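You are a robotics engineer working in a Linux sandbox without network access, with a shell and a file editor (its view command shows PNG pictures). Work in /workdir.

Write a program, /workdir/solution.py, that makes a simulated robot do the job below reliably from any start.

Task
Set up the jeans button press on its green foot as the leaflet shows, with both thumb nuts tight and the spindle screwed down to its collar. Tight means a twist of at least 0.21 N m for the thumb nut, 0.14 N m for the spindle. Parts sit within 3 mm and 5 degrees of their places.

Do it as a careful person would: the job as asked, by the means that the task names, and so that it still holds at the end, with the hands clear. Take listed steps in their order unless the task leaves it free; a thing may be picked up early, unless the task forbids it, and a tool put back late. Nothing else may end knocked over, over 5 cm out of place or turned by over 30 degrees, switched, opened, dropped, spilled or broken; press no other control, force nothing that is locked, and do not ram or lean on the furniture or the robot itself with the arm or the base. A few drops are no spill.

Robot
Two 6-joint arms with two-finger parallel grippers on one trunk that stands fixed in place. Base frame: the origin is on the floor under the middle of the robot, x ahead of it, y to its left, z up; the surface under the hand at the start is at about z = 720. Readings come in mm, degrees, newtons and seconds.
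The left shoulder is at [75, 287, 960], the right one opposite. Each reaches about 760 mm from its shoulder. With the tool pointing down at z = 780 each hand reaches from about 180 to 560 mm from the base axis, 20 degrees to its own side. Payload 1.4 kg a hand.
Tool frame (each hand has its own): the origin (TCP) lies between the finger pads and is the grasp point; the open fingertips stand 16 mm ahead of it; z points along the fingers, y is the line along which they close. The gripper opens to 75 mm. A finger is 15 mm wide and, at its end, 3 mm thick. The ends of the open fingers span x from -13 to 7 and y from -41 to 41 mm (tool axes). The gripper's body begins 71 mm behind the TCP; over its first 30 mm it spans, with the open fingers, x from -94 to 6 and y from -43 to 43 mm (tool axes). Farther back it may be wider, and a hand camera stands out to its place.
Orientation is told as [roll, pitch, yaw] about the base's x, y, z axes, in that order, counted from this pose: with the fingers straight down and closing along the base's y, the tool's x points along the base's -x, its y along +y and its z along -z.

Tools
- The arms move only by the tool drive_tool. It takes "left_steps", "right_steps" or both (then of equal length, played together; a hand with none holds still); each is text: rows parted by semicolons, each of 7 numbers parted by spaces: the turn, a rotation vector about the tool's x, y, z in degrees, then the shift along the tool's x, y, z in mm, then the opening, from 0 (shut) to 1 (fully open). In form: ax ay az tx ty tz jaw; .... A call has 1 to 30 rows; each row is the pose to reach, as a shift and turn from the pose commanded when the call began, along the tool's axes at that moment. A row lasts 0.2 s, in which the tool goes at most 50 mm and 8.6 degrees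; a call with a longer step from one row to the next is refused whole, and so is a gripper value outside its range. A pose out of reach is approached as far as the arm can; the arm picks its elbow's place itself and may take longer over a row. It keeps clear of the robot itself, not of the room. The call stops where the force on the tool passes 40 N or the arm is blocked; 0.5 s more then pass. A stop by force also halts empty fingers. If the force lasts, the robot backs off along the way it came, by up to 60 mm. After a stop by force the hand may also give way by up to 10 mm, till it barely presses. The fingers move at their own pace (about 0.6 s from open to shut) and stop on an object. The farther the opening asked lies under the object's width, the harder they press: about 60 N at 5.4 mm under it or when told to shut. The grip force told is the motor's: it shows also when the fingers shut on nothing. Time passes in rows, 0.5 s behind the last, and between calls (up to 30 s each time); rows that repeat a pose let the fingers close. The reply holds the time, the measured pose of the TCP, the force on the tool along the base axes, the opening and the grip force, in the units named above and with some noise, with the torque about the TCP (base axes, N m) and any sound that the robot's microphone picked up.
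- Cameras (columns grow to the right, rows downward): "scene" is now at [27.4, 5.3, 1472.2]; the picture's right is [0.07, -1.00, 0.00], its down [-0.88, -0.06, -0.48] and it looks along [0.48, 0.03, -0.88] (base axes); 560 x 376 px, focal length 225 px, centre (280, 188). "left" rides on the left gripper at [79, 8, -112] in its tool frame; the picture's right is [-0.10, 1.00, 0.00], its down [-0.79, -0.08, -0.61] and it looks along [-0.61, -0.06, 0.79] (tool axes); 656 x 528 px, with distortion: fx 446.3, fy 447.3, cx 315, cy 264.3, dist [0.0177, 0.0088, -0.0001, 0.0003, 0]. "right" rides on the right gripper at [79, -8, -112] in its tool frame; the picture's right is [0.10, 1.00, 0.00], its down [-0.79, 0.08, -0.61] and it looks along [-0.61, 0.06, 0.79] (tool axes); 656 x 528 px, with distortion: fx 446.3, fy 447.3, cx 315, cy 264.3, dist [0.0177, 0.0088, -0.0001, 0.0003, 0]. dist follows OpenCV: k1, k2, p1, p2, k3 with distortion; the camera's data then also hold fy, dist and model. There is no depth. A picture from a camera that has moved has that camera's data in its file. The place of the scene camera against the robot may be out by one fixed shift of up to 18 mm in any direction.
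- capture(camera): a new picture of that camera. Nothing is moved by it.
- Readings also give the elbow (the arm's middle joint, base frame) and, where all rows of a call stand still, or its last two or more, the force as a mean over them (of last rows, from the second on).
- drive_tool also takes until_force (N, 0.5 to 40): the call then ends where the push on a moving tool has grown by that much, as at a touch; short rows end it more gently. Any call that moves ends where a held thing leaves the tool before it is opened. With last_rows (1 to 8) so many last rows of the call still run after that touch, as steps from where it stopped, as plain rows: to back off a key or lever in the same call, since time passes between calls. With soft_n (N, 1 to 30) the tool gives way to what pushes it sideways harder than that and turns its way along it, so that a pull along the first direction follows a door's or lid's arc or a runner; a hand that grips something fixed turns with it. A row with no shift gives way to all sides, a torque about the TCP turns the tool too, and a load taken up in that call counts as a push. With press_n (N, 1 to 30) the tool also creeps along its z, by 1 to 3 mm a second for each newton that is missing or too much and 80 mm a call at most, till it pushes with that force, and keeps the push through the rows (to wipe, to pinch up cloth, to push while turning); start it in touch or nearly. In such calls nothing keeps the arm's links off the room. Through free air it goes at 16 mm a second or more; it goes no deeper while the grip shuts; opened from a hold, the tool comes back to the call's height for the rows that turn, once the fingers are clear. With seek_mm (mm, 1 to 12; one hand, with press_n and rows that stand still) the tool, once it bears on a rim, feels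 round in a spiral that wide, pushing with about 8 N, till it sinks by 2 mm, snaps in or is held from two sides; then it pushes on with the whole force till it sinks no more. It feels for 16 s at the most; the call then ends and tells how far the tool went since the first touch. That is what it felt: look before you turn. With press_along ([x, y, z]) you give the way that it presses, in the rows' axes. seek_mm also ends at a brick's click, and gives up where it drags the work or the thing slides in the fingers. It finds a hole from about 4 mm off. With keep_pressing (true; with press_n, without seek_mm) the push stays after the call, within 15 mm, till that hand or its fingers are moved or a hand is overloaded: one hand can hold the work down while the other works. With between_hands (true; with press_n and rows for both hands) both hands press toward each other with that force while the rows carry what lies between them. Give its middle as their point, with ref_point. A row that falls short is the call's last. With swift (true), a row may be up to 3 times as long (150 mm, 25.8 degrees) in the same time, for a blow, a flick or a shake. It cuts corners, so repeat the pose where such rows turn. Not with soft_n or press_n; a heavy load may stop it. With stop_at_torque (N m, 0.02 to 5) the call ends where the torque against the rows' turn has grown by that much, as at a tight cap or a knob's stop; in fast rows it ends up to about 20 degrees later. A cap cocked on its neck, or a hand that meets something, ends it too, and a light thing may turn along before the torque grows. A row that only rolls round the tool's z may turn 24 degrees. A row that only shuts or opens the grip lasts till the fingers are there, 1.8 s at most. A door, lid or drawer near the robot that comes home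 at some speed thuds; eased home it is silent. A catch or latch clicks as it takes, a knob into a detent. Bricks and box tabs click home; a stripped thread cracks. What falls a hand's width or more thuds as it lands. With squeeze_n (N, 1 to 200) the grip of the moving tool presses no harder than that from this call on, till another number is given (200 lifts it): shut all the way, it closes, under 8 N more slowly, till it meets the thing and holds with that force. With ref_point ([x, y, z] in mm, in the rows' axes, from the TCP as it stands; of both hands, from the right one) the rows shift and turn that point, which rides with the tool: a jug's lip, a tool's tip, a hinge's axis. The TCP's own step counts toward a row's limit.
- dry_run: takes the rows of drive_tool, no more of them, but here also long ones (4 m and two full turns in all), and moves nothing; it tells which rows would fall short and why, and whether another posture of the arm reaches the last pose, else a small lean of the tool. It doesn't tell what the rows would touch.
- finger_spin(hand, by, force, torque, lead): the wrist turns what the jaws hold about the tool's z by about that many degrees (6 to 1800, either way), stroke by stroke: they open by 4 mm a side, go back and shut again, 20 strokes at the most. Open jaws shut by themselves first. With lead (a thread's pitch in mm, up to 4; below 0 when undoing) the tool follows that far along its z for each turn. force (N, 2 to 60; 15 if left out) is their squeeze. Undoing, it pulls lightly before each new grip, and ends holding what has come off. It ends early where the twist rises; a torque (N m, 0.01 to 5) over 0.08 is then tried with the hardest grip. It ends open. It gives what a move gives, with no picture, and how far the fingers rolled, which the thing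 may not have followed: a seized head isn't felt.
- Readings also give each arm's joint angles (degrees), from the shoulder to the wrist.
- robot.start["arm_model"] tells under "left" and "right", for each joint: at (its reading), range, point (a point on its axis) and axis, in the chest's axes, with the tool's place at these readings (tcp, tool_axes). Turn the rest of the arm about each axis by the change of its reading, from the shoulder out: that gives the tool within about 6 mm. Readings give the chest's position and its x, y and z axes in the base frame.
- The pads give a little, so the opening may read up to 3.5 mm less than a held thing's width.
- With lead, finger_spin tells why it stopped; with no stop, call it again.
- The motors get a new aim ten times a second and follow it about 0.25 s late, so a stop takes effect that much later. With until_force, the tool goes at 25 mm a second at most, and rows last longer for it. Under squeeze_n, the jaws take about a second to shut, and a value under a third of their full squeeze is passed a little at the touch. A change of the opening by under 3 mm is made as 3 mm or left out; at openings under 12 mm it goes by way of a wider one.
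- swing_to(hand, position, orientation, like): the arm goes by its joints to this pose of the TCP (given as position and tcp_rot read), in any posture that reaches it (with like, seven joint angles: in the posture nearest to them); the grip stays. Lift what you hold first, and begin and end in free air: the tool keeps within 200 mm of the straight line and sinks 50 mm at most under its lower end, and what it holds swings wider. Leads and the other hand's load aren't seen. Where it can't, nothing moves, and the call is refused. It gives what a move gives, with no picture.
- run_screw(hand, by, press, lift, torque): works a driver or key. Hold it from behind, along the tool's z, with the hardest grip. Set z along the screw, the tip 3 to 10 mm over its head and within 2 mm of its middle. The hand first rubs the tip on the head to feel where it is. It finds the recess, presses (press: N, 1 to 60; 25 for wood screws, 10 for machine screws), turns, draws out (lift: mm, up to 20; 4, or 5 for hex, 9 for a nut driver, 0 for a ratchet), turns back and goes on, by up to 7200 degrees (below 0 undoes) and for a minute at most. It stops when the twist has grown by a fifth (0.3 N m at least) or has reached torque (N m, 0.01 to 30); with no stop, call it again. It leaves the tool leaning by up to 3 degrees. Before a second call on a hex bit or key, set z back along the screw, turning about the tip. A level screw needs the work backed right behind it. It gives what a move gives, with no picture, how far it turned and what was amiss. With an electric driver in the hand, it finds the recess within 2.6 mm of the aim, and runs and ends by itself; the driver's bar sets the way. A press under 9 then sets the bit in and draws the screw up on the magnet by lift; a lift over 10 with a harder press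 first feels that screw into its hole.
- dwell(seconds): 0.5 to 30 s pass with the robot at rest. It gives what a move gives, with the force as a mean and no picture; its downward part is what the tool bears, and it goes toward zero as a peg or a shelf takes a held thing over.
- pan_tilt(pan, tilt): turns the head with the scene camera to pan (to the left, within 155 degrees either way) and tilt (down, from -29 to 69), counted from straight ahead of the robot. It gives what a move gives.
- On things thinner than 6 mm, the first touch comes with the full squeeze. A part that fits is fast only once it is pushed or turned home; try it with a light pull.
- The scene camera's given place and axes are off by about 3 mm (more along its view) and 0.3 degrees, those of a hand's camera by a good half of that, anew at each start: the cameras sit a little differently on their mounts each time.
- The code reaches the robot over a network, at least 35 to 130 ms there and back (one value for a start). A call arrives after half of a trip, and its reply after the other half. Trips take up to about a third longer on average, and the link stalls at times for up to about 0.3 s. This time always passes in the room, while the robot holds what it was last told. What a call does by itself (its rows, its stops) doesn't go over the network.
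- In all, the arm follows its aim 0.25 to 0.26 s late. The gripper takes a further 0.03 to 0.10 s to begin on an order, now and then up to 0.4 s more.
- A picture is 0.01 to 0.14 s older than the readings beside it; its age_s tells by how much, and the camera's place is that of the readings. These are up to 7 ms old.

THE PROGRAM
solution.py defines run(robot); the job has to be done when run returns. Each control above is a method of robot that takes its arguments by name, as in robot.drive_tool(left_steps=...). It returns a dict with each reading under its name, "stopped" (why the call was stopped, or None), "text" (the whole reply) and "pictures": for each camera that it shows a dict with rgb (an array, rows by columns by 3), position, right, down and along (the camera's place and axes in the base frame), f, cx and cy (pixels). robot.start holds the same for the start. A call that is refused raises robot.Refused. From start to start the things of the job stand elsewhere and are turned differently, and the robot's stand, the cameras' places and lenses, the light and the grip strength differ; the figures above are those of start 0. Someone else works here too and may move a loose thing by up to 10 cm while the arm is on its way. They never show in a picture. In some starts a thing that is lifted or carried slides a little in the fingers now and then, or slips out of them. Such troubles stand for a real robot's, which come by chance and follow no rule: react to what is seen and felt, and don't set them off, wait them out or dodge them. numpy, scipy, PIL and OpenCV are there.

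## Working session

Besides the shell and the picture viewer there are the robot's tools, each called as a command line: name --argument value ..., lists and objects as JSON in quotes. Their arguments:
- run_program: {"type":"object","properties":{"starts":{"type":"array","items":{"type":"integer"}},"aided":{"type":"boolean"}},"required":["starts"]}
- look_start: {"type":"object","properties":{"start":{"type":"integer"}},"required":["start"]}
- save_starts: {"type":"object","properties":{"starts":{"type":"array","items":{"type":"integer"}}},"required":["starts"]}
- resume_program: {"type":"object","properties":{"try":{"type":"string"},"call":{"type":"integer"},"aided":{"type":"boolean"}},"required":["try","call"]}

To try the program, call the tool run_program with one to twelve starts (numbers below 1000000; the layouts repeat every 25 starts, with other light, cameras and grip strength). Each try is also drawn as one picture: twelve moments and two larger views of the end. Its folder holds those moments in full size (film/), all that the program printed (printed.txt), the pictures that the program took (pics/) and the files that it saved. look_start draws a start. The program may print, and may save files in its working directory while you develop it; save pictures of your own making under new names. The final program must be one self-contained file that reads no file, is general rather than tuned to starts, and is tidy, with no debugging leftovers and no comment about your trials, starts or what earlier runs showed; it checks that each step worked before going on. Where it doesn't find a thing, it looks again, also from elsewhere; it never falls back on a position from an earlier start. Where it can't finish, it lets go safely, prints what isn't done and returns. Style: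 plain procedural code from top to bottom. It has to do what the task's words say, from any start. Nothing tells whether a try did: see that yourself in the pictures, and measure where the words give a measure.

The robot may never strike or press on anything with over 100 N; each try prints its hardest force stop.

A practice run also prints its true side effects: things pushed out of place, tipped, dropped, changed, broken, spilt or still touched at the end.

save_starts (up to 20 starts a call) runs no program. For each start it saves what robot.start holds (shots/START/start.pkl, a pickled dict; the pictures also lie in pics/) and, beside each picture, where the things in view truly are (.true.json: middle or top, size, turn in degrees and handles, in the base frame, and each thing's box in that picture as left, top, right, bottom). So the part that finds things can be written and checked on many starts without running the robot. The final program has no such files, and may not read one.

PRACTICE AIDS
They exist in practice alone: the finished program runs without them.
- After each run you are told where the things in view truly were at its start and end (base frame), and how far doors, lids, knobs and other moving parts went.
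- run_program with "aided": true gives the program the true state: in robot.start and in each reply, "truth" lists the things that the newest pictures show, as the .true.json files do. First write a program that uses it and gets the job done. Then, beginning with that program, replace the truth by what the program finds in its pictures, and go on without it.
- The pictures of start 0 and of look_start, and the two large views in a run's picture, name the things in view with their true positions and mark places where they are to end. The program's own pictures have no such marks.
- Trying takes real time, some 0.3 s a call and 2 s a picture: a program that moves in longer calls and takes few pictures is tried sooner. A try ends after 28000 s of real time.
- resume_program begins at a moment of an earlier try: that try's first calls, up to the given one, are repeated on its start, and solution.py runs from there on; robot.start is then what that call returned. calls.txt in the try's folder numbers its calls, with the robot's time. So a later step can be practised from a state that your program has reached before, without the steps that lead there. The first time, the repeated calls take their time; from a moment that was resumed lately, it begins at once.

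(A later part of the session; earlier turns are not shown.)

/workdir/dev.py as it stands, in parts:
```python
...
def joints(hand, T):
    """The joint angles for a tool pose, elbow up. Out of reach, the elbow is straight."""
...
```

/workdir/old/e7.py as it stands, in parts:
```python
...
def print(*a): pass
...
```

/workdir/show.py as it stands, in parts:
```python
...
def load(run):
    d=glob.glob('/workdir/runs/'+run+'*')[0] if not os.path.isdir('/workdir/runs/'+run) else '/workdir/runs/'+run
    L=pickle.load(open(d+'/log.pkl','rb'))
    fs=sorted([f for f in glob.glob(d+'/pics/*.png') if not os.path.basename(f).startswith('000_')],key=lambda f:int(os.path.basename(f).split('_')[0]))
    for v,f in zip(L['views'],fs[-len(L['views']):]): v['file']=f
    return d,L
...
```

```bash
cd /workdir && cat src/d_survey.py src/e_calib.py src/z_debug.py build.py tr.py show.py zoom.py; ls runs
```

```text
# ---------------------------------------------------------------- finding things with the head camera

def blobs(view):
    """The coloured patches within the arms' range: their colour, middle and area in square mm."""
    tint = view['tint']
    red = tint['red'] > 0.3
    for colour, mask in (('green', tint['green'] > 0.4), ('red', red),
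                         ('warm', (tint['wood'] > 0.3) & (grown(red.astype(np.uint8), 2) == 0))):
        closed = cv2.morphologyEx(mask.astype(np.uint8), cv2.MORPH_CLOSE, np.ones((3, 3), np.uint8))
        _, _, stats, middles = cv2.connectedComponentsWithStats(closed)
        for area, pixel in zip(stats[1:, 4], middles[1:]):
            middle = onto_level(view, pixel, TABLE + 15)
            scale = np.linalg.norm(middle - view['camera'][:3, 3]) / view['f'][0]
            if middle[0] > 150 and min(np.hypot(*(middle - arm_base(hand))[:2]) for hand in SIDE) < 820:
                yield colour, middle, area * scale ** 2


# What a patch may be: name, colour, least and most area, turn after which it looks the same.
SIGHTS = [('foot', 'green', 6000, 26000, 180), ('bridge', 'green', 1200, 9000, 180), ('sleeve', 'red', 150, 2600, 0),
          ('nut', 'warm', 150, 2200, 0), ('full block', 'warm', 3500, 18000, 360),
          ('plate on rest', 'warm', 250, 6000, 180)]


def sightings(view):
    """What the head camera sees, the best likeness first: (likeness, name, place)."""
    seen = []
    for colour, middle, area in blobs(view):
        for name, wanted, least, most, period in SIGHTS:
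            if colour != wanted or not least < area < most:
                continue
            likeness, place = search(view, MODELS[name], flat(*middle[:2], TABLE), 12 if period else 3,
                                     range(0, max(period, 1), 15), 1)
            if period and likeness > 0.5:
                likeness, place = search(view, MODELS[name], place, 2, range(-9, 10, 3), 1)
            seen.append((likeness, name, place))
    kept = []
    for sight in sorted(seen, key=lambda s: -s[0]):
        if sight[0] > 0.55 and all(apart(sight[2], other[2]) > 24 for other in kept):
            kept.append(sight)
    return kept


CELL = 5.0
MAP_CORNER, MAP_SIZE = np.array([0.0, -900.0]), (200, 360)


def cells(points):
    return np.clip(np.round((points[..., :2] - MAP_CORNER) / CELL).astype(int), 0, np.array(MAP_SIZE) - 1)


def map_surroundings(view, known):
    """Distance maps to the low and to the tall things that are no part of the job: trays, cards and walls."""
    grey = view['rgb'].mean(2)
    lines = cv2.morphologyEx(grey, cv2.MORPH_BLACKHAT, np.ones((5, 5), np.uint8)) > 7
    bare = (grey > 105) & (np.ptp(view['rgb'], axis=2) < 22) & ~lines
    for model, place in known:
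        bare |= grown(silhouette(view, model, place), 5) > 0
    bare = cv2.morphologyEx(bare.astype(np.uint8), cv2.MORPH_OPEN, np.ones((9, 9), np.uint8))
    ground = np.c_[np.indices(MAP_SIZE).reshape(2, -1).T * CELL + MAP_CORNER, np.full(np.prod(MAP_SIZE), TABLE)]
    free = sample(bare, project(view, apply(inv(view['camera']), ground)).reshape(*MAP_SIZE, 2))
    own = [place[:2, 3] for _, place in known] + [(x, y) for x in (0, 300) for y in (-400, 400)]
    cv2.fillConvexPoly(free, cv2.convexHull(cells(np.array(own))[:, ::-1].astype(np.int32)), 1)
    labels = cv2.connectedComponents(free, connectivity=4)[1]
    _, labels, stats, _ = cv2.connectedComponentsWithStats((labels != labels[tuple(cells(known[0][1][:2, 3]))]).astype(np.uint8))
    tall = (stats[:, 2:4].max(1) * CELL > 300)[labels] & (labels > 0)
    return [cv2.distanceTransform((~mask).astype(np.uint8), cv2.DIST_L2, 5) * CELL for mask in (labels > 0, tall)]


# ---------------------------------------------------------------- where the hands truly are

# The unknown errors: for each arm six joint offsets and the camera's seat, then the foot's x, y, yaw and z.
OFFSETS = {'left': slice(0, 6), 'right': slice(12, 18)}
SEATS = {'left': slice(6, 12), 'right': slice(18, 24)}
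ERROR_SIZES = np.r_[np.tile([0.8, 0.8, 1.2, 2.2, 1.3, 2.7, 1.7, 1.7, 2.2, 0.22, 0.22, 0.22], 2), 14, 14, 3, 2]
GIVE = np.array([0, 0.04, 0, 0.55, 0.2, 0.1])   # degrees for each N m, not shown in the readings


def sag(hand, q):
    """How far the joints give under the arm's weight and its load."""
    T, axes, points = chain(hand, q)
    centres = np.array([(points[1] + points[2]) / 2, (points[2] + points[3]) / 2, points[3], points[4],
                        points[4] + 70 * T[:3, 2], apply(T, [79, 0, -112]), T[:3, 3]])
    masses = np.array([1.3, 1.0, 0.45, 0.4, 0.65, 0.08, STATE['load'][hand]])
    levers = np.cross(axes[:, None], centres[None] - points[:, None])[..., 2]
    return -9.81e-3 * GIVE * ((levers * (np.arange(6)[:, None] <= [1, 2, 3, 4, 5, 5, 5])) @ masses)


def read_pose(hand):
    reply = STATE['reply']
    R = Rotation.from_euler('xyz', reply[hand + '_tcp_rot'], degrees=True).as_matrix()
    return pose(R @ DOWN, reply[hand + '_position'])


def true_joints(hand, read):
    q = joints(hand, read)
    return q + STATE['errors'][OFFSETS[hand]] + sag(hand, q)


def read_joints(hand, T):
    q = joints(hand, T) - STATE['errors'][OFFSETS[hand]]
    return q - sag(hand, q)


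def tool(hand):
    return chain(hand, true_joints(hand, read_pose(hand)))[0]


def mount(hand):
    return STATE['mount'][hand] @ twist(STATE['errors'][SEATS[hand]])


def foot_place():
    x, y, yaw, z = STATE['errors'][24:]
    return STATE['foot'] @ flat(x, y, z, yaw)


def swings(axes, points, T):
    """How T moves, in its own frame, for each degree about each of the axes."""
    return np.r_[T[:3, :3].T @ np.radians(np.cross(axes, T[:3, 3] - points)).T, T[:3, :3].T @ axes.T]


def solve_errors():
    """Finds the errors with which all pictures of the foot agree best."""
    for step in range(4):
        normal = np.diag(1 / ERROR_SIZES ** 2)
        pull = -normal @ STATE['errors']
        foot = foot_place()
        for hand, q, seen, info in STATE['foot views']:
            T, axes, points = chain(hand, q + STATE['errors'][OFFSETS[hand]])
            camera = T @ mount(hand)
            by_joints = swings(axes, points, foot)
            J = np.zeros((6, 28))
            J[:, OFFSETS[hand]] = by_joints
            J[:, SEATS[hand]] = np.c_[np.r_[foot[:3, :3].T @ camera[:3, :3], np.zeros((3, 3))],
                                      swings(camera[:3, :3].T, camera[:3, 3], foot)]
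            J[[0, 1, 5, 2], [24, 25, 26, 27]] = -1
            miss = untwist(inv(foot) @ camera @ seen)
            noise = 0.08 ** 2 * by_joints @ by_joints.T + np.diag([0.2, 0.2, 0.2, 0.05, 0.05, 0.05]) ** 2
            weight = np.linalg.inv(np.linalg.inv(info + 1e-4 * np.eye(6)) + noise)
            if step > 1:
                weight /= 1 + miss @ weight @ miss / 30
            normal += J.T @ weight @ J
            pull -= J.T @ weight @ miss
        STATE['errors'] = STATE['errors'] + np.linalg.solve(normal, pull)


def look(hand):
    """A view from the hand's camera, placed where the camera truly is."""
    STATE['reply'] = STATE['robot'].dwell(seconds=0.5)
    view = prepare(STATE['robot'].capture(camera=hand)['pictures'][hand])
    view['joints'] = true_joints(hand, view['camera'] @ inv(STATE['mount'][hand]))
    view['tool'] = chain(hand, view['joints'])[0]
    view['camera'] = view['tool'] @ mount(hand)
    view['hidden'] = grown(finger_mask(view, mount(hand), gap_of(hand)), 6)
    keep(hand, view)  #D
    return view


import pickle, time
np.set_printoptions(precision=1, suppress=True, linewidth=220)
def drawn(view, scale=1, last=9):
    im=np.clip(view['rgb'][:,:,::-1],0,255).astype(np.uint8); im=cv2.resize(im,None,fx=scale,fy=scale,interpolation=cv2.INTER_CUBIC)
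    cs,_=cv2.findContours(cv2.resize(view['hidden'],None,fx=scale,fy=scale),cv2.RETR_LIST,cv2.CHAIN_APPROX_NONE); cv2.drawContours(im,cs,-1,(255,128,0),1)
    for T,M,good in view.get('drawn',[])[-last:]:
        uv=(project(view,apply(T,M['points']))+.5)*scale-.5
        for p,g in zip(uv,good): cv2.circle(im,tuple(int(round(x)) for x in p),1,(0,255,255) if g else (255,0,255),-1)
    return im[::-1,::-1].copy()
import copy, traceback
KEPT=[]
def say(*a):
    print('[%d %.0f]'%(CALLS[0],STATE['reply']['time_s']),*[round(float(x),2) if isinstance(x,(float,np.floating)) else ({k:round(float(v),2) if isinstance(v,(float,np.floating)) else v for k,v in x.items()} if isinstance(x,dict) else x) for x in a])
SNAPS={}; CALLS=[0]; TRACE=[]; TRUTH=[None]; RAW=[None]
def trace(hand,options):
    r=STATE['reply']; TRACE.append(dict(call=CALLS[0],hand=hand,cmd=STATE['command'][hand].copy(),read=read_pose(hand),tool=tool(hand),options=options,F=r[hand+'_wrist_force'],T=r[hand+'_torque'],gap=gap_of(hand),grip=r[hand+'_gripper_force'],stopped=r['stopped'],t=r['time_s'],text=extra(r)))
    if 'sound' in r['text'] or 'heard' in r['text']: say('   SOUND',extra(r))
def extra(r):
    return ' | '.join(l for l in r['text'].splitlines() if not l.startswith(('time_s','left_','right_','chest','head pan')))
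def restore(robot):
    import zlib,base64
    STATE.clear(); STATE.update(pickle.loads(zlib.decompress(base64.b64decode(SAVED[1])))); CALLS[0]=SAVED[0]
    STATE.update(robot=robot,reply=robot.start,clouds={}); STATE['surroundings']=[m.astype(float) for m in STATE['surroundings']]
def truth(name):
    return [(t['centre'],t['yaw'],t.get('tilt')) for t in TRUTH[0] or [] if name in t['name']]
def keep(hand,view):
    KEPT.append((CALLS[0],hand,view,RAW[0],TRUTH[0],gap_of(hand) if hand in SIDE else 0))
class Spy:
    def __init__(s,r): s.r=r; s.start=r.start; s.Refused=r.Refused
    def __getattr__(s,n):
        def f(**k):
            SNAPS[CALLS[0]]=pickle.dumps({a:v for a,v in STATE.items() if a not in('robot','reply','clouds','surroundings')})
            out=getattr(s.r,n)(**k); CALLS[0]+=1
            if n=='capture': RAW[0]=out['pictures'][k['camera']]; TRUTH[0]=out.get('truth')
            return out
        return f
def snapshot():
    return copy.deepcopy({k:v for k,v in STATE.items() if k not in('robot','reply','clouds')})
def debug_run(f):
    def g(robot):
        try: f(Spy(robot))
        except Exception: print(traceback.format_exc()[-1200:])
        pickle.dump(dict(snaps=SNAPS,trace=TRACE,state=snapshot(),views=[dict(call=c,hand=h,raw={k:x for k,x in raw.items() if k!='rgb'},truth=t,gap=gp,camera=v['camera'],tool=v.get('tool'),joints=v.get('joints'),drawn=[(T,dict(points=M['points'].astype(np.float32)),g) for T,M,g in v.get('drawn',[])],hidden=np.packbits(v['hidden'])) for c,h,v,raw,t,gp in KEPT]),open('log.pkl','wb'))
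    return g
run=debug_run(run)
import glob,sys,re,pickle,zlib,base64
def source(final=False,extra=(),saved=''):
    fs=sorted(glob.glob('/workdir/src/[a-y]_*.py')); t=''.join(open(f).read() for f in fs)
    if final: t=''.join(l for l in t.splitlines(True) if not l.rstrip().endswith('#D'))
    else: t+=open('/workdir/src/z_debug.py').read()+saved+''.join(open(e).read() for e in extra)
    return t
if __name__=='__main__':
    final='final' in sys.argv; saved=''
    for a in sys.argv[1:]:
        if a.startswith('at='):
            run,call=a[3:].split(':'); d=(glob.glob('/workdir/runs/'+run)+sorted(glob.glob('/workdir/runs/'+run+'*')))[0]; L=pickle.load(open(d+'/log.pkl','rb'))
            S=L.get('snaps',{}).get(int(call)); S=pickle.loads(S) if S else L['state']
            S['surroundings']=[m.clip(0,255).astype('uint8') for m in L['state']['surroundings']]
            saved='\nSAVED=(%s,%r)\n'%(call,base64.b64encode(zlib.compress(pickle.dumps(S))))
    t=source(final,[a for a in sys.argv[1:] if a.endswith('.py')],saved)
    open('/workdir/solution.py','w').write(t); open('/workdir/dev.py','w').write(source()); compile(t,'s','exec'); print(len(t.splitlines()),'lines')
from show import *
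np.set_printoptions(precision=2,suppress=True,linewidth=220,formatter={'float':lambda x:'%5.2f'%x})
d,L=load(sys.argv[1]); a,b=int(sys.argv[2]),int(sys.argv[3]); prev={}
for t in L['trace']:
    h=t['hand']; q=joints(h,t['read']); c=joints(h,t['cmd'])
    if a<=t['call']<=b and h in prev: print(t['call'],'dc',c-prev[h][1],'dq',q-prev[h][0],'lag',c-q,t['tool'][:3,3].round(1))
    prev[h]=(q,c)
from dev import *
import sys,glob,os
def load(run):
    d=glob.glob('/workdir/runs/'+run+'*')[0] if not os.path.isdir('/workdir/runs/'+run) else '/workdir/runs/'+run
    L=pickle.load(open(d+'/log.pkl','rb'))
    fs=sorted([f for f in glob.glob(d+'/pics/*.png') if not os.path.basename(f).startswith('000_')],key=lambda f:int(os.path.basename(f).split('_')[0]))
    for v,f in zip(L['views'],fs[-len(L['views']):]): v['file']=f
    return d,L
def get(d,v):
    f=v['file']
    V=prepare(dict(v['raw'],rgb=cv2.imread(f)[:,:,::-1])); V['camera']=v['camera']; V['tool']=v['tool']; V['drawn']=v['drawn']
    V['hidden']=np.unpackbits(v['hidden'])[:V['hidden'].size].reshape(V['hidden'].shape); return V
if __name__=='__main__':
    d,L=load(sys.argv[1]); ims=[]
    for c in sys.argv[2:]:
        v=min(L['views'],key=lambda v:abs(v['call']-int(c))); im=drawn(get(d,v))
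        im=im[110:528,70:590].copy() if v['hand']!='scene' else cv2.resize(im[::-1,::-1],(520,418))
        cv2.putText(im,str(v['call']),(5,20),0,0.7,(0,0,255),2); ims.append(im)
    n=3 if len(ims)>4 or len(ims)==3 else 2
    while len(ims)%n: ims.append(ims[0]*0)
    cv2.imwrite('/workdir/v/a.png',np.vstack([np.hstack(ims[i:i+n]) for i in range(0,len(ims),n)]))
from show import *
# zoom.py run:call:x0:y0:x1:y1 ... (coords in the 520x418 tile of show.py)
ims=[]
for a in sys.argv[1:]:
    run,c,x0,y0,x1,y1=a.split(':'); d,L=load(run); v=min(L['views'],key=lambda v:abs(v['call']-int(c)))
    im=cv2.imread(v['file'])[::-1,::-1][110:528,70:590][int(y0):int(y1),int(x0):int(x1)]
    im=(255*(im/255.)**0.65).astype(np.uint8); s=500/im.shape[0]; ims.append(cv2.resize(im,(int(im.shape[1]*s),500),interpolation=cv2.INTER_CUBIC))
cv2.imwrite('v/a.png',np.hstack(ims))
002_start1
004_start0
005_start0
006_start0
006_start1
006_start10
006_start11
006_start2
006_start3
006_start4
006_start5
006_start6
006_start7
006_start8
006_start9
007_start0
007_start3
007_start5
007_start7
008_start0
009_start0
010_start0
011_start0
012_start0
013_start0
014_start0
015_start0
016_start0
017_start1
017_start2
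018_start0
```

```bash
cd /workdir && cat runs/018_start0/printed.txt | cut -c1-200 | tail -120; python3 - <<'E'
from show import *
np.set_printoptions(precision=1,suppress=True,linewidth=220)
d,L=load('018')
for t in L['trace']:
    dev=t['cmd'][:3,3]-t['read'][:3,3]
    if t['call']>=205: print(t['call'],t['hand'][0],'%.1f'%np.linalg.norm(dev),dev,t['read'][:3,3],joints(t['hand'],t['cmd'])-joints(t['hand'],t['read']),t['stopped'],t['text'][:80])
E
```

```text
[81 119]     down 2 [ 1.9 -0.   2.4] 0.64
[83 120]   in hand die 0.89 32 [ 0.2  0.2 -0.1  0.  -0.2 -0. ] y 0.2
[83 120]   press 0.81 203 [ 0.1 -0.  -0.2 -0.  -0.   0. ]
[83 120]    lined [2.1 0.  2.6]
[86 125]     down 2 [-2.   0.1 -0.2] 0.47
[88 126]   in hand die 1.0 11 [-0.2 -0.1  0.  -0.  -0.  -0. ] y 0.4
[88 126]   press 0.78 183 [0.4 1.2 0.1 0.  0.  0.1]
[88 126]    lined [-1.1 -0.3 -0.3]
[91 132]     down 2 [-0.8  0.2 -4.2] 0.44
[93 133]   in hand die 0.8 8 [-0.   0.   0.1  0.  -0.  -0. ] y 0.4
[93 133]   press 0.75 177 [ 0.4  0.   0.4 -0.   0.   0. ]
[93 133]    lined [-0.9 -0.3 -4.6]
[96 136]   sunk 6.01 [-0.3 -0.4] [-4.4, -3.5, 0.6]
[99 139]   blocked at 0.19 behind 7.19 [-0.   0.2] [5.3, 3.9, 3.4]
[104 144]   TRUE [([417.0, 50.0, 742.0], -37.0, 0), ([429.0, -143.0, 738.0], -96.0, 0)]
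[106 148] survey [('bridge', 0.8, array([243.,  14.])), ('sleeve', 0.91, array([531., 156.])), ('sleeve', 0.88, array([385., 222.])), ('nut', 0.92, array([ 286., -248.])), ('nut', 0.92, array([ 364., 
[106 148] plan sleeve {'ease': 0.87, 'hand': 'left', 'tilt': 30, 'yaw': 340.0, 'seat_yaw': 320.81}
[109 155]   locate sleeve 0.9 0.94 139 [528.4 156.  719.3] [-3.   0.1 -0.7  0.  -0.1 -0. ]
[112 159]   locate sleeve 0.92 0.75 111 [527.6 156.1 718.6] [-0.8  0.1 -0.7 -0.1 -0.2  0. ]
[114 163]     down 0 [ 0.3 -1.  -0.7] 0.25
[115 165]   gripped 25.2 12.5 [ 1.3 -0.8  2.7  0.2 -0.1  0.3]
[118 167]   in hand sleeve 0.75 80 [ 0.1 -0.6 -0.4 -0.5 -0.3  0. ] y 0.3
[121 172]   in hand sleeve 0.8 86 [ 0.1 -0.1 -0.1 -0.   0.  -0. ] y 0.3
[121 172]   press 0.73 74 [ 0.4 -0.2 -0.2  0.   0.   0. ]
[124 177]     down 2 [-0.4 -0.4  1. ] 0.5
[126 178]   in hand sleeve 0.79 85 [-0.  0. -0.  0. -0.  0.] y 0.3
[126 178]   press 0.83 105 [-0.2 -0.1 -0.  -0.   0.   0. ]
[126 178]    lined [-0.7 -0.3  0.8]
[130 182]   sunk 85.2 [-1.3 -0.8] [2.6, -1.5, 2.1]
[132 186]     down 1 [ 0.5 -0.3  0.8] 0.48
[134 187]   in hand sleeve 0.78 83 [-0.1 -0.   0.  -0.   0.  -0. ] y 0.2
[134 187]   press 0.85 108 [ 0.1  0.  -0.1  0.   0.   0. ]
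[134 187]    lined [ 0.4 -0.3  1. ]
[138 191]   sunk 58.53 [-0.3 -0.2] [-0.2, -0.6, 2.1]
[152 205]   blocked at -1.45 behind 5.55 [-0.2 -0.6] [-1.5, 2.1, 7.2]
[157 209]   TRUE [([417.0, -2.0, 760.0], 8.0, 0), ([396.0, 216.0, 738.0], -64.0, 0)]
[159 213] survey [('bridge', 0.8, array([243.,  14.])), ('sleeve', 0.88, array([385., 222.])), ('nut', 0.93, array([ 286., -248.])), ('nut', 0.91, array([ 364., -261.])), ('full block', 0.89, array([ 
[159 213] plan sleeve {'ease': 0.87, 'hand': 'left', 'tilt': 30, 'yaw': 350.0, 'seat_yaw': 330.81}
[162 218]   locate sleeve 0.9 0.92 137 [381.8 220.5 719.9] [-2.8 -1.9 -0.1  0.  -0.1  0. ]
[165 222]   locate sleeve 0.92 0.8 119 [381.  220.6 719.3] [-0.8  0.1 -0.6  0.  -0.2  0. ]
[168 228]     down 1 [-1.1 -0.1 -0.5] 0.46
[169 231]   gripped 25.7 9.4 [ 2.  -0.8  0.3  0.3 -0.   0.4]
[172 233]   in hand sleeve 0.81 87 [ 0.8 -0.4 -1.   0.  -0.6 -0. ] y 0.7
[175 237]   in hand sleeve 0.79 85 [ 0.1 -0.  -0.   0.1 -0.1  0. ] y 0.7
[175 237]   press 0.82 246 [-0.3  0.7 -0.6  0.   0.  -0. ]
[178 242]     down 2 [0.7 0.9 0.6] 0.35
[180 243]   in hand sleeve 0.76 83 [-0.  0.  0.  0. -0.  0.] y 0.7
[180 243]   press 0.84 261 [ 1.3 -1.4 -0.4  0.   0.1  0.1]
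[180 243]    lined [-0.7 -0.4  0.9]
[184 248]   sunk 87.03 [-1.  -0.5] [0.4, -0.5, 3.0]
[185 249]     down 0 [ 0.  -0.1  0.2] 0.32
[187 250]   in hand sleeve 0.78 85 [ 0. -0. -0. -0.  0. -0.] y 0.7
[187 250]   press 0.89 286 [ 0.1  0.   0.   0.  -0.   0.1]
[187 250]    lined [ 0.1 -0.2  0. ]
[191 254]   sunk 58.28 [0.9 0.2] [1.3, -2.3, 1.5]
[205 269]   blocked at -1.29 behind 5.71 [0.5 0.2] [-2.4, 1.1, 7.5]
[210 273]   TRUE [([417.0, -2.0, 760.0], 8.0, 0), ([417.0, 102.0, 760.0], -83.0, 0)]
[212 277] survey [('bridge', 0.8, array([243.,  14.])), ('nut', 0.93, array([ 286., -248.])), ('nut', 0.91, array([ 364., -261.])), ('full block', 0.89, array([ 418., -137.])), ('plate on rest', 0.91,
[212 277] plan plate {'ease': 0.77, 'hand': 'left', 'tilt': 15, 'yaw': 99.0, 'seat_yaw': 270.81}
[215 284]   locate plate on rest 0.8 0.77 306 [413.2 347.5 721.7] [-0.4  4.   1.7 -0.1 -0.1  2.2]
[218 287]   locate plate on rest 0.83 0.56 164 [413.2 348.3 721.5] [ 0.9 -0.1 -0.2  0.1 -0.4  0.2]
[220 290]     down 0 [-0.5 -0.  -0.5] 0.3
[221 292]   gripped 31.6 60.0 [ 0.  -0.1  1.2  0.1 -0.  -0.2]
[222 293]     re-aim [ 0.2 -2.3 -1.3  0.5  0.4  0.2]
[224 294]   in hand plate 0.76 120 [ 1.5  0.3 -3.2 -0.  -0.5  0.2] y 0.4
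[228 304]   in hand plate 0.85 123 [-0.1  0.2 -1.6  0.  -0.2 -0.2] y 0.5
[228 304]   press 0.84 103 [-0.9 -0.4  1.3  0.1  0.  -0.1]
[231 311]     down 2 [-7.6  2.8  2.2] 1.64
[233 312]   in hand plate 0.9 129 [-0.   0.  -3.4 -0.  -0.   0. ] y 0.6
[233 312]   press 1.0 43 [ 0.1  0.7 -0.2 -0.  -0.   0. ]
[233 312]    lined [-6.9  2.9 -1.1]
[236 317]     down 2 [-1.4 -0.2 -0.7] 0.48
[238 318]   in hand plate 0.9 130 [ 0.2 -0.  -0.3 -0.  -0.2  0. ] y 0.6
[238 318]   press 1.0 43 [ 0.4 -0.6 -0.2  0.  -0.   0. ]
[238 318]    lined [-2.8 -0.4 -1.6]
[241 324]     down 2 [-0.6 -1.1  2.6] 0.36
[243 325]   in hand plate 0.88 127 [ 0.  -0.  -0.1 -0.1 -0.   0. ] y 0.6
[243 325]   press 0.98 41 [ 0.2 -0.2 -0.1  0.  -0.  -0. ]
[243 325]    lined [-1.  -1.2  2.7]
[247 329]   sunk 51.8 [-0.5 -0.5] [0.8, -0.3, -3.1]
[249 332]     down 1 [ 0.3 -0.6  0.3] 0.6
[251 333]   in hand plate 0.86 113 [-0.5  0.1  0.2  0.1 -0.3  0.1] y 0.6
[251 333]   press 0.9 111 [ 0.9 -0.6 -0.6  0.   0.   0.2]
[251 333]    lined [-0.3 -0.9  1. ]
[254 339]     down 2 [-0.  -0.9 -0.9] 0.21
[256 340]   in hand plate 0.85 106 [-0.4  0.   0.1  0.1 -0.1  0. ] y 0.6
[256 340]   press 0.9 120 [-0.7  0.9 -0.   0.  -0.1 -0.1]
[256 340]    lined [ 0.8  0.4 -0.9]
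[259 343]   sunk 24.11 [0.8 0.8] [-0.3, 0.4, -2.7]
[266 350]   blocked at -1.65 behind 5.35 [0.4 0.3] [-2.6, 2.1, 1.1]
[271 355]   TRUE [([416.0, 50.0, 779.0], 90.0, 0), ([430.0, 341.0, 731.0], -79.0, 0)]
[273 359] survey [('bridge', 0.81, array([242.,  15.])), ('nut', 0.93, array([ 286., -248.])), ('nut', 0.91, array([ 364., -261.])), ('full block', 0.89, array([ 418., -137.])), ('plate on rest', 0.73
[273 359] plan bridge {'ease': 0.89, 'hand': 'left', 'tilt': 15, 'yaw': 288.0, 'seat_yaw': 270.81}
[276 365]   locate bridge 0.84 0.79 248 [246.3   9.8 721.8] [-6.3 -2.1  1.8  0.1 -0.   0.8]
[279 368]   locate bridge 0.86 0.79 201 [245.4   9.7 721.6] [ 0.2  0.9 -0.2  0.1  0.1 -0. ]
[282 373]     down 1 [0.  0.  0.1] 0.13
[283 374]   gripped 32.0 60.2 [ 0.1  0.2 -0.  -0.2 -0.1  0. ]
[284 376]     re-aim [-0.1 -2.5 -1.4  0.7 -0.3  0. ]
[286 377]   in hand bridge 0.73 163 [ 0.5 -0.6 -0.9  0.3  0.1  0.3] y 0.4
[287 380]     re-aim [ 2.   0.3 -1.8 -5.7  4.  -2.5]
[289 382]   in hand bridge 0.79 165 [ 0.  -0.  -0.2 -0.1  0.1 -0.2] y 0.4
[289 382]   press 0.21 15 [ 1.2 -1.3 -1.8  0.  -0.   0. ]
[292 389]     down 2 [-18.9   4.4  -9. ] 4.19
[294 390]   in hand bridge 0.79 162 [-0.  -0.1  0.1 -0.1  0.1  0. ] y 0.4
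[294 390]   press 0.87 71 [-1.1 -1.1  1.4 -0.1  0.   0.1]
[294 390]    lined [-19.9   5.3 -10.3]
[295 393]     re-aim [ 0.4 -0.9 -0.2 -4.2  1.3 -0.3]
[297 397]     down 2 [-18.9   6.9  -2.1] 4.71
[299 398]   in hand bridge 0.77 159 [-0.  -0.  -0.  -0.1 -0.1  0. ] y 0.4
[299 398]   press 0.93 66 [-0.1  0.6  0.2  0.   0.1  0. ]
[299 398]    lined [-18.2   6.9  -2.2]
[301 402]     re-aim [ 0.5 -0.8  0.2 -4.9  1.4  0.1]
[302 404]     down 2 [-21.3   8.3  -6.8] 5.23
[304 405]   in hand bridge 0.77 160 [ 0.   0.  -0.1 -0.  -0.  -0. ] y 0.4
[304 405]   press 0.83 75 [-0.6  0.6  0.4  0.   0.  -0. ]
[304 405]    lined [-20.9   9.   -7.3]
[306 407]   sunk 17.2 [-22.    9.4] [-0.4, 0.4, -2.4]
[311 412]   blocked at -1.06 behind 5.94 [-21.2   9.5] [1.1, -1.6, 2.5]
[316 417]   TRUE [([384.0, 70.0, 758.0], 91.0, 90)]
[318 422] survey [('nut', 0.93, array([ 286., -248.])), ('nut', 0.91, array([ 364., -260.])), ('full block', 0.89, array([ 419., -139.])), ('plate on rest', 0.73, array([423., 349.]))]
205 l 9.5 [-1.7  1.6 -9.2] [412.9  96.1 784.6] [ 0.2  1.4  0.4 -1.3 -0.3 -0.3] None left joints allow a turn about the tool's z of: [110.0, -120.0]
206 l 9.5 [-1.7  1.5 -9.3] [412.9  96.2 784.7] [ 0.2  1.4  0.4 -1.3 -0.3 -0.3] None left joints allow a turn about the tool's z of: [110.0, -120.0]
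207 l 6.8 [-1.2  1.4 -6.6] [412.4  96.3 782. ] [ 0.2  1.   0.4 -1.  -0.3 -0.3] None left joints allow a turn about the tool's z of: [110.0, -120.0]
208 l 8.3 [ 2.4 -1.6  7.8] [414.5  96.  808.8] [ 0.1 -1.  -0.5  0.8 -0.2 -0. ] None left joints allow a turn about the tool's z of: [110.0, -120.0]
211 l 6.3 [-1.8  2.6  5.4] [ 304.6  336.2 1097.3] [ 0.9 -0.2 -1.   0.8 -0.7 -1. ] None left joints allow a turn about the tool's z of: [110.0, -140.0]
213 l 6.5 [-0.  -0.3 -6.5] [432.8 283.8 887.2] [-0.3  0.8  0.4 -0.6  0.5  0.6] None left joints allow a turn about the tool's z of: [220.0, -20.0]
216 l 7.6 [-3.9  2.3 -6.1] [428.  340.1 803.5] [ 0.2  0.5  0.8 -0.7  0.5 -0.2] None left joints allow a turn about the tool's z of: [210.0, -30.0]
219 l 6.6 [-1.9  2.2 -5.9] [426.5 340.2 783.2] [ 0.2  0.8  0.4 -0.7  0.4  0.3] None left joints allow a turn about the tool's z of: [210.0, -20.0]
220 l 6.6 [-3.1  2.3 -5.4] [427.9 340.2 760.7] [ 0.2  0.6  0.6 -0.8  0.4  0.2] None left joints allow a turn about the tool's z of: [210.0, -20.0]
221 l 6.4 [-3.6  2.1 -4.8] [428.4 340.4 760.1] [ 0.2  0.6  0.2 -0.1  0.5  0.2] None left joints allow a turn about the tool's z of: [210.0, -20.0]
222 l 23.5 [12.5  4.4 19.5] [430.5 341.  793.8] [ 0.2 -2.3 -1.3  0.5  0.4  0.2] None left joints allow a turn about the tool's z of: [210.0, -20.0]
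225 l 9.5 [-0.3 -1.8  9.3] [449.6 101.2 882.5] [-0.1 -0.8 -0.8  1.  -0.4 -0.2] None left joints allow a turn about the tool's z of: [80.0, -160.0]
226 l 5.9 [-1.4 -3.6  4.4] [450.   39.7 860.3] [-0.5 -0.9  0.6 -0.5  0.   0. ] None left joints allow a turn about the tool's z of: [50.0, -180.0]
229 l 18.9 [-18.5   0.9   3.4] [433.5  36.5 855.3] [-0.7 -0.9  0.3  3.4 -1.6  1.3] None left joints allow a turn about the tool's z of: [60.0, -180.0]
230 l 15.0 [-7.5 -2.8 12.7] [412.1  35.9 855.3] [-0.4 -1.4 -0.7  2.2 -1.1  0.9] None left joints allow a turn about the tool's z of: [60.0, -180.0]
231 l 5.1 [ 0.7 -2.   4.7] [409.1  40.4 869.7] [-0.1 -0.6 -0.1 -0.1  0.   0.4] None left joints allow a turn about the tool's z of: [60.0, -180.0]
234 l 8.3 [ 3.  -2.3  7.4] [410.1  39.7 869.4] [-0.1 -0.7 -0.4 -0.1  0.3 -0.1] None left joints allow a turn about the tool's z of: [60.0, -180.0]
235 l 6.9 [ 3.6 -1.2  5.8] [413.1  37.2 872.3] [-0.  -0.8  0.  -0.6  0.5 -0.1] None left joints allow a turn about the tool's z of: [60.0, -180.0]
236 l 8.2 [ 3.8 -1.1  7.2] [414.1  37.6 870.4] [ 0.  -0.8 -0.3 -0.2  0.5 -0. ] None left joints allow a turn about the tool's z of: [60.0, -180.0]
239 l 9.4 [ 4.8 -0.4  8.1] [414.2  37.5 869.9] [ 0.1 -0.7 -0.6  0.1  0.7 -0.1] None left joints allow a turn about the tool's z of: [60.0, -180.0]
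240 l 8.9 [ 5.8 -0.8  6.7] [414.1  38.2 872.3] [ 0.1 -0.5 -0.6 -0.3  0.7 -0. ] None left joints allow a turn about the tool's z of: [60.0, -180.0]
241 l 7.2 [5.6 0.2 4.5] [415.2  37.3 873.9] [ 0.2 -0.4 -0.3 -0.5  0.6 -0.1] None left joints allow a turn about the tool's z of: [60.0, -180.0]
244 l 5.7 [4.7 0.3 3.3] [416.1  37.2 870.7] [ 0.2 -0.4  0.1 -0.7  0.6 -0.1] None left joints allow a turn about the tool's z of: [60.0, -180.0]
245 l 8.0 [ 5.5 -0.6  5.8] [415.3  38.1 863.8] [ 0.1 -0.5 -0.4 -0.4  0.6 -0.1] None left joints allow a turn about the tool's z of: [60.0, -180.0]
246 l 8.3 [ 6.2 -0.3  5.5] [414.6  37.8 859.7] [ 0.2 -0.3 -0.7 -0.2  0.6 -0.1] None left joints allow a turn about the tool's z of: [60.0, -180.0]
247 l 6.3 [ 5.1 -0.4  3.7] [415.7  37.9 857. ] [ 0.1 -0.3 -0.3 -0.5  0.6 -0.1] None left joints allow a turn about the tool's z of: [60.0, -180.0]
248 l 7.0 [6.1 0.1 3.5] [415.8  37.8 845.4] [ 0.2 -0.3 -0.3 -0.6  0.6 -0.1] None left joints allow a turn about the tool's z of: [60.0, -180.0]
249 l 6.8 [5.6 0.4 3.8] [416.6  37.9 843.5] [ 0.2 -0.2 -0.4 -0.4  0.6 -0.1] None left joints allow a turn about the tool's z of: [60.0, -180.0]
252 l 7.6 [ 5.8 -1.2  4.7] [415.1  37.7 841.5] [ 0.1 -0.3 -0.5 -0.5  0.7 -0.1] None left joints allow a turn about the tool's z of: [60.0, -180.0]
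253 l 8.2 [6.2 0.6 5.4] [417.6  38.8 841.4] [ 0.3 -0.3 -0.6 -0.1  0.7 -0.1] None left joints allow a turn about the tool's z of: [60.0, -180.0]
254 l 7.7 [ 5.  -0.5  5.9] [416.8  37.7 841.4] [ 0.1 -0.3 -0.7  0.1  0.7 -0. ] None left joints allow a turn about the tool's z of: [60.0, -180.0]
257 l 6.6 [ 5.2 -0.3  4. ] [416.6  37.5 838.6] [ 0.1 -0.1 -0.7 -0.   0.8 -0.1] None left joints allow a turn about the tool's z of: [60.0, -180.0]
258 l 5.2 [ 4.7 -0.8  1.9] [417.1  38.  835.9] [ 0.1  0.1 -0.6 -0.2  0.6 -0.1] None left joints allow a turn about the tool's z of: [60.0, -180.0]
259 l 7.0 [ 5.  -0.9  4.8] [416.8  38.1 828.3] [ 0.1 -0.  -1.   0.3  0.6 -0.1] None left joints allow a turn about the tool's z of: [60.0, -180.0]
260 l 7.2 [ 4.8 -0.9  5.3] [417.   38.1 823.4] [ 0.1 -0.3 -0.6 -0.   0.6  0.1] None left joints allow a turn about the tool's z of: [60.0, -180.0]
261 l 5.9 [ 4.6 -0.9  3.6] [417.2  38.1 820.7] [ 0.1 -0.3 -0.2 -0.6  0.6  0.1] None left joints allow a turn about the tool's z of: [60.0, -180.0]
262 l 6.2 [ 4.8 -0.8  3.8] [417.  38. 816.] [ 0.1 -0.2 -0.6 -0.1  0.5  0. ] None left joints allow a turn about the tool's z of: [60.0, -180.0]
263 l 6.2 [ 4.9 -0.6  3.8] [416.9  37.8 811.6] [ 0.1 -0.3 -0.3 -0.4  0.5  0. ] None left joints allow a turn about the tool's z of: [60.0, -180.0]
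264 l 5.8 [ 4.6 -0.6  3.5] [417.2  37.8 807.4] [ 0.1 -0.3 -0.2 -0.5  0.5  0. ] None left joints allow a turn about the tool's z of: [60.0, -180.0]
265 l 5.8 [ 4.9 -0.7  3.1] [416.9  37.9 803.4] [ 0.1 -0.1 -0.5 -0.3  0.6  0.1] None left joints allow a turn about the tool's z of: [60.0, -180.0]
266 l 5.2 [ 5.2 -0.2 -0.4] [416.6  37.4 802.4] [ 0.2  0.2 -0.2 -0.9  0.5  0. ] None left joints allow a turn about the tool's z of: [60.0, -180.0]
267 l 4.9 [ 4.8 -0.6 -0.5] [417.   37.8 802.5] [ 0.1  0.2 -0.1 -0.9  0.6  0.1] None left joints allow a turn about the tool's z of: [60.0, -180.0]
268 l 4.9 [ 4.8 -0.6 -0.5] [417.   37.8 802.5] [ 0.1  0.2 -0.1 -0.9  0.6  0.1] None left joints allow a turn about the tool's z of: [60.0, -180.0]
269 l 10.2 [3.5 0.1 9.6] [415.8  39.1 824.9] [ 0.1 -0.8 -0.8  0.9  0.4  0.1] None left joints allow a turn about the tool's z of: [60.0, -180.0]
272 l 4.4 [-4.4 -0.   0.1] [ 304.4  340.3 1095.6] [-0.2 -0.7  0.4  0.4  0.8  0.8] None left joints allow a turn about the tool's z of: [110.0, -140.0]
274 l 4.2 [-1.   0.1 -4.1] [234.5  57.4 883.8] [-0.6  0.6  0.3 -0.4  0.9  0. ] None left joints allow a turn about the tool's z of: [100.0, -150.0]
277 l 7.4 [-4.5 -1.3 -5.7] [249.9  -3.8 786.2] [-0.4  0.9  0.1 -0.7 -0.6  0.4] None left joints allow a turn about the tool's z of: [20.0, -140.0]
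280 l 8.3 [-5.1  0.5 -6.5] [250.4  -6.2 766.8] [-0.4  0.9  0.5 -0.8 -0.5 -0.2] None left joints allow a turn about the tool's z of: [30.0, -30.0]
281 l 5.9 [-3.1  0.7 -5. ] [248.   -6.4 743. ] [-0.1  0.7  0.3 -0.7 -0.5 -0.2] None left joints allow a turn about the tool's z of: [20.0, -30.0]
282 l 6.1 [-2.   2.  -5.5] [250.   -7.1 744.3] [ 0.1  0.9  0.2 -0.5 -0.5 -0.2] None left joints allow a turn about the tool's z of: [30.0, -30.0]
283 l 6.0 [-2.1  1.9 -5.4] [250.1  -7.  744.2] [ 0.2  0.9  0.1 -0.4 -0.6 -0.2] None left joints allow a turn about the tool's z of: [30.0, -30.0]
284 l 25.3 [  6.8 -14.3  19.7] [249.1  -3.6 758.7] [-0.1 -2.5 -1.4  0.7 -0.3  0. ] None left joints allow a turn about the tool's z of: [40.0, -40.0]
287 l 45.5 [45.1  3.1  5.5] [402.5  38.8 851.5] [ 2.   0.3 -1.8 -5.7  4.  -2.5] None left joints allow a turn about the tool's z of: [50.0, -180.0]
290 l 6.8 [ 1.  -1.5  6.5] [367.7  45.4 830.2] [-0.1 -0.6 -0.5  0.7  0.1 -0. ] None left joints allow a turn about the tool's z of: [60.0, -180.0]
291 l 11.0 [ 7.  -0.7  8.4] [394.3  43.8 851.3] [ 0.4 -0.8 -0.7 -0.1  0.3 -0.3] None left joints allow a turn about the tool's z of: [60.0, -180.0]
292 l 17.1 [13.  -2.4 10.8] [399.7  43.2 856.9] [ 0.4 -0.9 -0.8 -1.2  0.7 -0.6] None left joints allow a turn about the tool's z of: [60.0, -180.0]
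295 l 23.5 [20.6 -6.4  9.3] [401.7  44.3 865.2] [ 0.4 -0.9 -0.2 -4.2  1.3 -0.3] None left joints allow a turn about the tool's z of: [60.0, -180.0]
296 l 6.7 [ 5.  -0.3  4.4] [397.   44.6 860.8] [ 0.3 -0.1 -0.9  0.2  0.2 -0.4] None left joints allow a turn about the tool's z of: [60.0, -180.0]
297 l 11.3 [10.4 -2.5  3.8] [400.8  44.6 865. ] [ 0.3 -0.4 -0.1 -2.   0.6 -0.1] None left joints allow a turn about the tool's z of: [60.0, -180.0]
300 l 16.2 [14.9 -3.8  5.1] [401.6  44.7 865.4] [ 0.4 -0.8  0.4 -3.5  0.9  0. ] None left joints allow a turn about the tool's z of: [60.0, -180.0]
301 l 23.8 [21.9 -5.8  7.2] [402.   45.  865.6] [ 0.5 -0.8  0.2 -4.9  1.4  0.1] None left joints allow a turn about the tool's z of: [60.0, -180.0]
302 l 6.7 [ 3.9 -1.   5.3] [397.9  46.  860.3] [ 0.1 -0.6 -0.2 -0.3  0.2 -0. ] None left joints allow a turn about the tool's z of: [60.0, -180.0]
305 l 7.3 [ 4.4 -1.6  5.6] [397.4  46.6 856.1] [ 0.1 -0.5 -0.5 -0.2  0.3  0. ] None left joints allow a turn about the tool's z of: [60.0, -180.0]
306 l 7.4 [ 5.  -1.5  5.3] [396.8  46.5 852.6] [ 0.1 -0.4 -0.5 -0.4  0.3  0.1] None left joints allow a turn about the tool's z of: [60.0, -180.0]
307 l 7.5 [ 4.  -1.3  6.2] [397.8  46.3 846.8] [ 0.1 -0.8 -0.2 -0.4  0.2  0. ] None left joints allow a turn about the tool's z of: [60.0, -180.0]
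308 l 6.7 [ 3.7 -1.2  5.5] [398.1  46.2 842.7] [ 0.1 -0.7 -0.  -0.5  0.3  0.1] None left joints allow a turn about the tool's z of: [60.0, -180.0]
309 l 6.8 [ 4.1 -0.9  5.3] [397.7  45.9 838. ] [ 0.1 -0.6 -0.2 -0.3  0.2 -0. ] None left joints allow a turn about the tool's z of: [60.0, -180.0]
310 l 5.9 [ 4.3 -1.3  3.8] [397.5  46.3 834.7] [ 0.1 -0.4 -0.1 -0.6  0.2 -0. ] None left joints allow a turn about the tool's z of: [60.0, -180.0]
311 l 4.4 [ 4.1 -1.5 -0.6] [397.7  46.5 834.3] [ 0.1 -0.1  0.4 -1.4  0.3  0. ] None left joints allow a turn about the tool's z of: [60.0, -180.0]
312 l 4.5 [ 4.1 -1.5 -0.7] [397.7  46.5 834.4] [ 0.1 -0.1  0.4 -1.5  0.3  0. ] None left joints allow a turn about the tool's z of: [60.0, -180.0]
313 l 3.8 [ 3.7 -0.8 -0.4] [398.1  45.8 834.1] [ 0.  -0.2  0.4 -1.3  0.4  0. ] None left joints allow a turn about the tool's z of: [60.0, -180.0]
314 l 12.2 [ 3.5 -0.1 11.7] [388.4  52.5 859.1] [ 0.1 -1.3 -0.6  0.7  0.4  0. ] None left joints allow a turn about the tool's z of: [60.0, -180.0]
317 l 4.1 [-2.9  2.5  1.3] [ 295.2  332.9 1094.7] [ 0.5 -0.4 -0.1  0.4  0.4  0.1] None left joints allow a turn about the tool's z of: [110.0, -140.0]
```

```bash
cd /workdir && python3 - <<'E'
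from show import *
np.set_printoptions(precision=1,suppress=True,linewidth=220)
for run,a,b in (('016',203,222),('014',170,186)):
  d,L=load(run)
  for t in L['trace']:
    dev=t['cmd'][:3,3]-t['read'][:3,3]
    if a<=t['call']<=b: print(t['call'],t['hand'][0],'%.1f'%np.linalg.norm(dev),dev,t['read'][:3,3],joints(t['hand'],t['cmd'])-joints(t['hand'],t['read']),t['stopped'],t['options'],t['F'],t['gap'])
E
sed -n 205,220p runs/016_start0/calls.txt | cut -c1-250; sed -n 170,182p runs/014_start0/calls.txt | cut -c1-250;  sed -n 283,292p runs/018_start0/calls.txt | cut -c1-250
```

```text
203 l 9.3 [ 1.2 -4.   8.3] [413.8  39.8 890.6] [-0.2 -1.1 -0.  -0.4 -0.3 -0.5] None {} [5.1, -3.5, -1.9] 31.6
204 l 12.0 [ 2.7  1.8 11.6] [419.3  46.2 916.9] [ 0.1 -1.3 -0.4  0.2  1.   0.6] None {} [0.0, -0.2, -4.0] 31.6
205 l 10.9 [ 1.8 -4.1  9.9] [413.2  39.9 891. ] [-0.3 -1.2 -0.2 -0.3 -0.1 -0.2] None {} [2.9, -1.1, -3.3] 31.6
206 l 14.8 [ 4.5  2.7 13.9] [417.5  45.3 916.6] [ 0.3 -1.3 -0.9  0.5  1.   0.5] None {} [-0.9, 0.9, -5.8] 31.6
207 l 13.6 [ 2.3 -4.5 12.6] [412.7  40.3 890.3] [-0.2 -1.3 -0.7  0.1 -0.3 -0.4] None {} [4.0, -1.1, -2.0] 31.6
208 l 17.5 [ 5.4  2.1 16.5] [416.6  45.9 909. ] [ 0.3 -1.4 -1.3  0.8  0.9  0.5] None {} [-3.8, 0.3, -5.7] 31.6
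209 l 9.8 [ 1.2 -4.1  8.8] [413.8  39.9 888.1] [-0.3 -1.1 -0.2 -0.3 -0.1 -0.3] None {} [2.2, -0.3, -3.9] 31.6
210 l 18.5 [ 5.2  1.8 17.7] [416.8  46.2 907.8] [ 0.3 -1.3 -1.7  1.2  0.9  0.6] None {} [-2.8, 2.1, -6.2] 31.6
211 l 11.8 [ 1.7 -5.  10.6] [413.3  40.8 886.3] [-0.3 -1.  -0.7  0.1 -0.3 -0.4] None {} [4.1, -3.0, -2.6] 31.6
212 l 21.6 [ 6.7  0.4 20.6] [415.3  47.6 904.9] [ 0.3 -1.3 -2.3  1.4  1.   0.8] None {} [-1.5, 0.1, -6.5] 31.6
213 l 7.5 [-5.2 -4.5 -3. ] [420.2  40.3 899.9] [-0.5 -0.9  2.2 -1.7 -1.2 -1. ] None {} [4.1, -2.8, -2.9] 31.6
214 l 4.1 [-3.3 -1.8  1.7] [425.3  49.8 923.8] [-0.4 -1.1  1.4 -0.9  0.   0.1] None {} [-1.5, 0.6, -7.6] 31.6
215 l 9.2 [-5.7 -6.6 -3. ] [420.7  42.4 899.9] [-0.7 -0.6  1.7 -1.4 -1.3 -0.9] None {} [5.4, -4.5, -2.8] 31.6
216 l 1.1 [-0.2 -0.1 -1. ] [423.2  48.2 926.5] [-0.  -0.6  1.2 -1.  -0.1 -0.4] None {} [-1.0, 1.2, -6.8] 31.6
217 l 10.7 [-4.2 -6.  -7.8] [420.2  41.8 904.7] [-0.6 -0.4  2.3 -2.3 -1.2 -1.2] None {} [4.2, -1.6, -2.7] 31.6
218 l 7.4 [-2.9  1.1 -6.7] [426.9  47.  932.2] [-0.1 -0.3  2.  -1.2 -0.1 -0.2] None {} [0.2, 0.0, -4.5] 31.6
219 l 13.2 [ -6.3  -5.3 -10.3] [423.3  41.1 907.2] [-0.7 -0.2  2.6 -2.2 -1.1 -1. ] None {} [0.0, 0.1, -2.5] 31.6
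220 l 3.3 [-2.7  1.2 -1.5] [424.7  47.9 927. ] [-0.2 -0.9  1.8 -0.9  0.1 -0.3] None {} [4.9, -4.2, -4.3] 31.6
221 l 9.9 [-5.8 -5.7 -5.6] [420.8  42.5 902.5] [-0.6 -0.6  2.2 -1.8 -1.3 -1.3] None {} [8.8, -5.5, -2.6] 31.6
222 l 6.8 [ 0.4 -3.7  5.7] [421.6  53.8 919.8] [-0.3 -0.7 -0.1 -0.4 -0.  -0. ] None {} [-3.5, 2.7, -8.1] 31.6
170 l 3.9 [-1.  -2.1  3.2] [435.1 339.4 909.3] [-0.1 -0.4 -0.2  0.6 -0.3  0.1] None {} [-0.4, -1.1, -8.4] 31.6
172 l 9.0 [ 0.8 -3.2  8.3] [418.7  89.7 890. ] [-0.2 -0.5 -1.1  0.9 -0.3 -0.3] None {} [2.2, 0.1, -4.2] 31.6
173 l 3.4 [-2.4 -2.4 -0.5] [414.1  39.3 863. ] [-0.4 -0.6  1.  -0.9 -0.2 -0.1] None {} [3.9, -3.8, -1.1] 31.6
176 l 17.7 [ 0.5 -2.3 17.5] [414.1  39.1 854.9] [ 0.  -2.8  0.7 -0.2 -0.5  0.4] None {} [7.0, -5.4, -4.4] 31.6
177 l 20.9 [ 3.  -5.1 20.1] [413.3  37.1 869.8] [-0.2 -2.6 -0.2 -0.2 -0.2  0. ] None {} [-1.5, 0.1, -6.6] 31.6
178 l 9.1 [-0.1  3.2 -8.5] [415.   37.  869.1] [ 0.1  0.8  0.7 -0.8  0.6  0.4] None {} [1.0, -0.8, -3.8] 31.6
181 l 11.0 [ 2.2  4.2 -9.9] [415.1  37.1 869. ] [ 0.3  0.9  0.8 -1.1  0.7 -0.3] None {} [2.3, -2.0, -2.8] 31.6
182 l 8.5 [ 3.8  3.8 -6.6] [414.7  38.  864.2] [ 0.4  1.1 -0.2 -0.3  0.8 -0.2] None {} [2.7, -2.3, -3.2] 31.6
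183 l 6.1 [ 4.4  2.1 -3.7] [414.6  39.9 866.2] [ 0.3  1.3 -1.3  0.5  0.8  0.4] None {} [2.5, -1.9, -4.7] 31.6
184 l 6.1 [ 3.   0.9 -5.3] [415.4  35.6 869.1] [ 0.   1.5 -1.3  0.5  0.9  0.4] None {} [-3.1, 3.6, -6.3] 31.6
185 l 16.1 [  0.2   4.6 -15.4] [416.9  37.1 841.4] [ 0.1  2.5 -0.6  0.2  0.9 -0.3] None {'until_force': 9} [-0.1, 0.5, -1.4] 31.6
186 l 11.2 [  2.1   4.  -10.3] [414.   38.6 832.3] [ 0.2  2.2 -1.4  0.8  1.  -0.3] None {} [1.1, -1.0, -4.2] 31.6
205 310.8 s drive_tool
206 312.0 s drive_tool
207 313.9 s drive_tool
208 315.1 s drive_tool
209 316.3 s drive_tool
210 317.5 s drive_tool
211 318.8 s drive_tool
212 319.9 s drive_tool
213 321.2 s drive_tool
214 322.4 s drive_tool
215 323.6 s drive_tool
216 324.8 s drive_tool
217 326.0 s drive_tool
218 327.2 s drive_tool
219 328.4 s drive_tool
220 329.7 s drive_tool
170 263.1 s drive_tool
171 263.9 s swing_to
172 269.6 s drive_tool
173 271.2 s drive_tool
174 272.4 s dwell
175 272.5 s capture
176 273.4 s drive_tool
177 274.2 s drive_tool
178 275.0 s drive_tool
179 276.1 s dwell
180 276.2 s capture
181 277.1 s drive_tool
182 277.9 s drive_tool
283 374.4 s drive_tool
284 375.6 s drive_tool
285 376.7 s dwell
286 376.8 s capture
287 380.5 s drive_tool
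288 381.6 s dwell
289 381.7 s capture
290 384.2 s drive_tool
291 387.0 s drive_tool
292 389.3 s drive_tool
```

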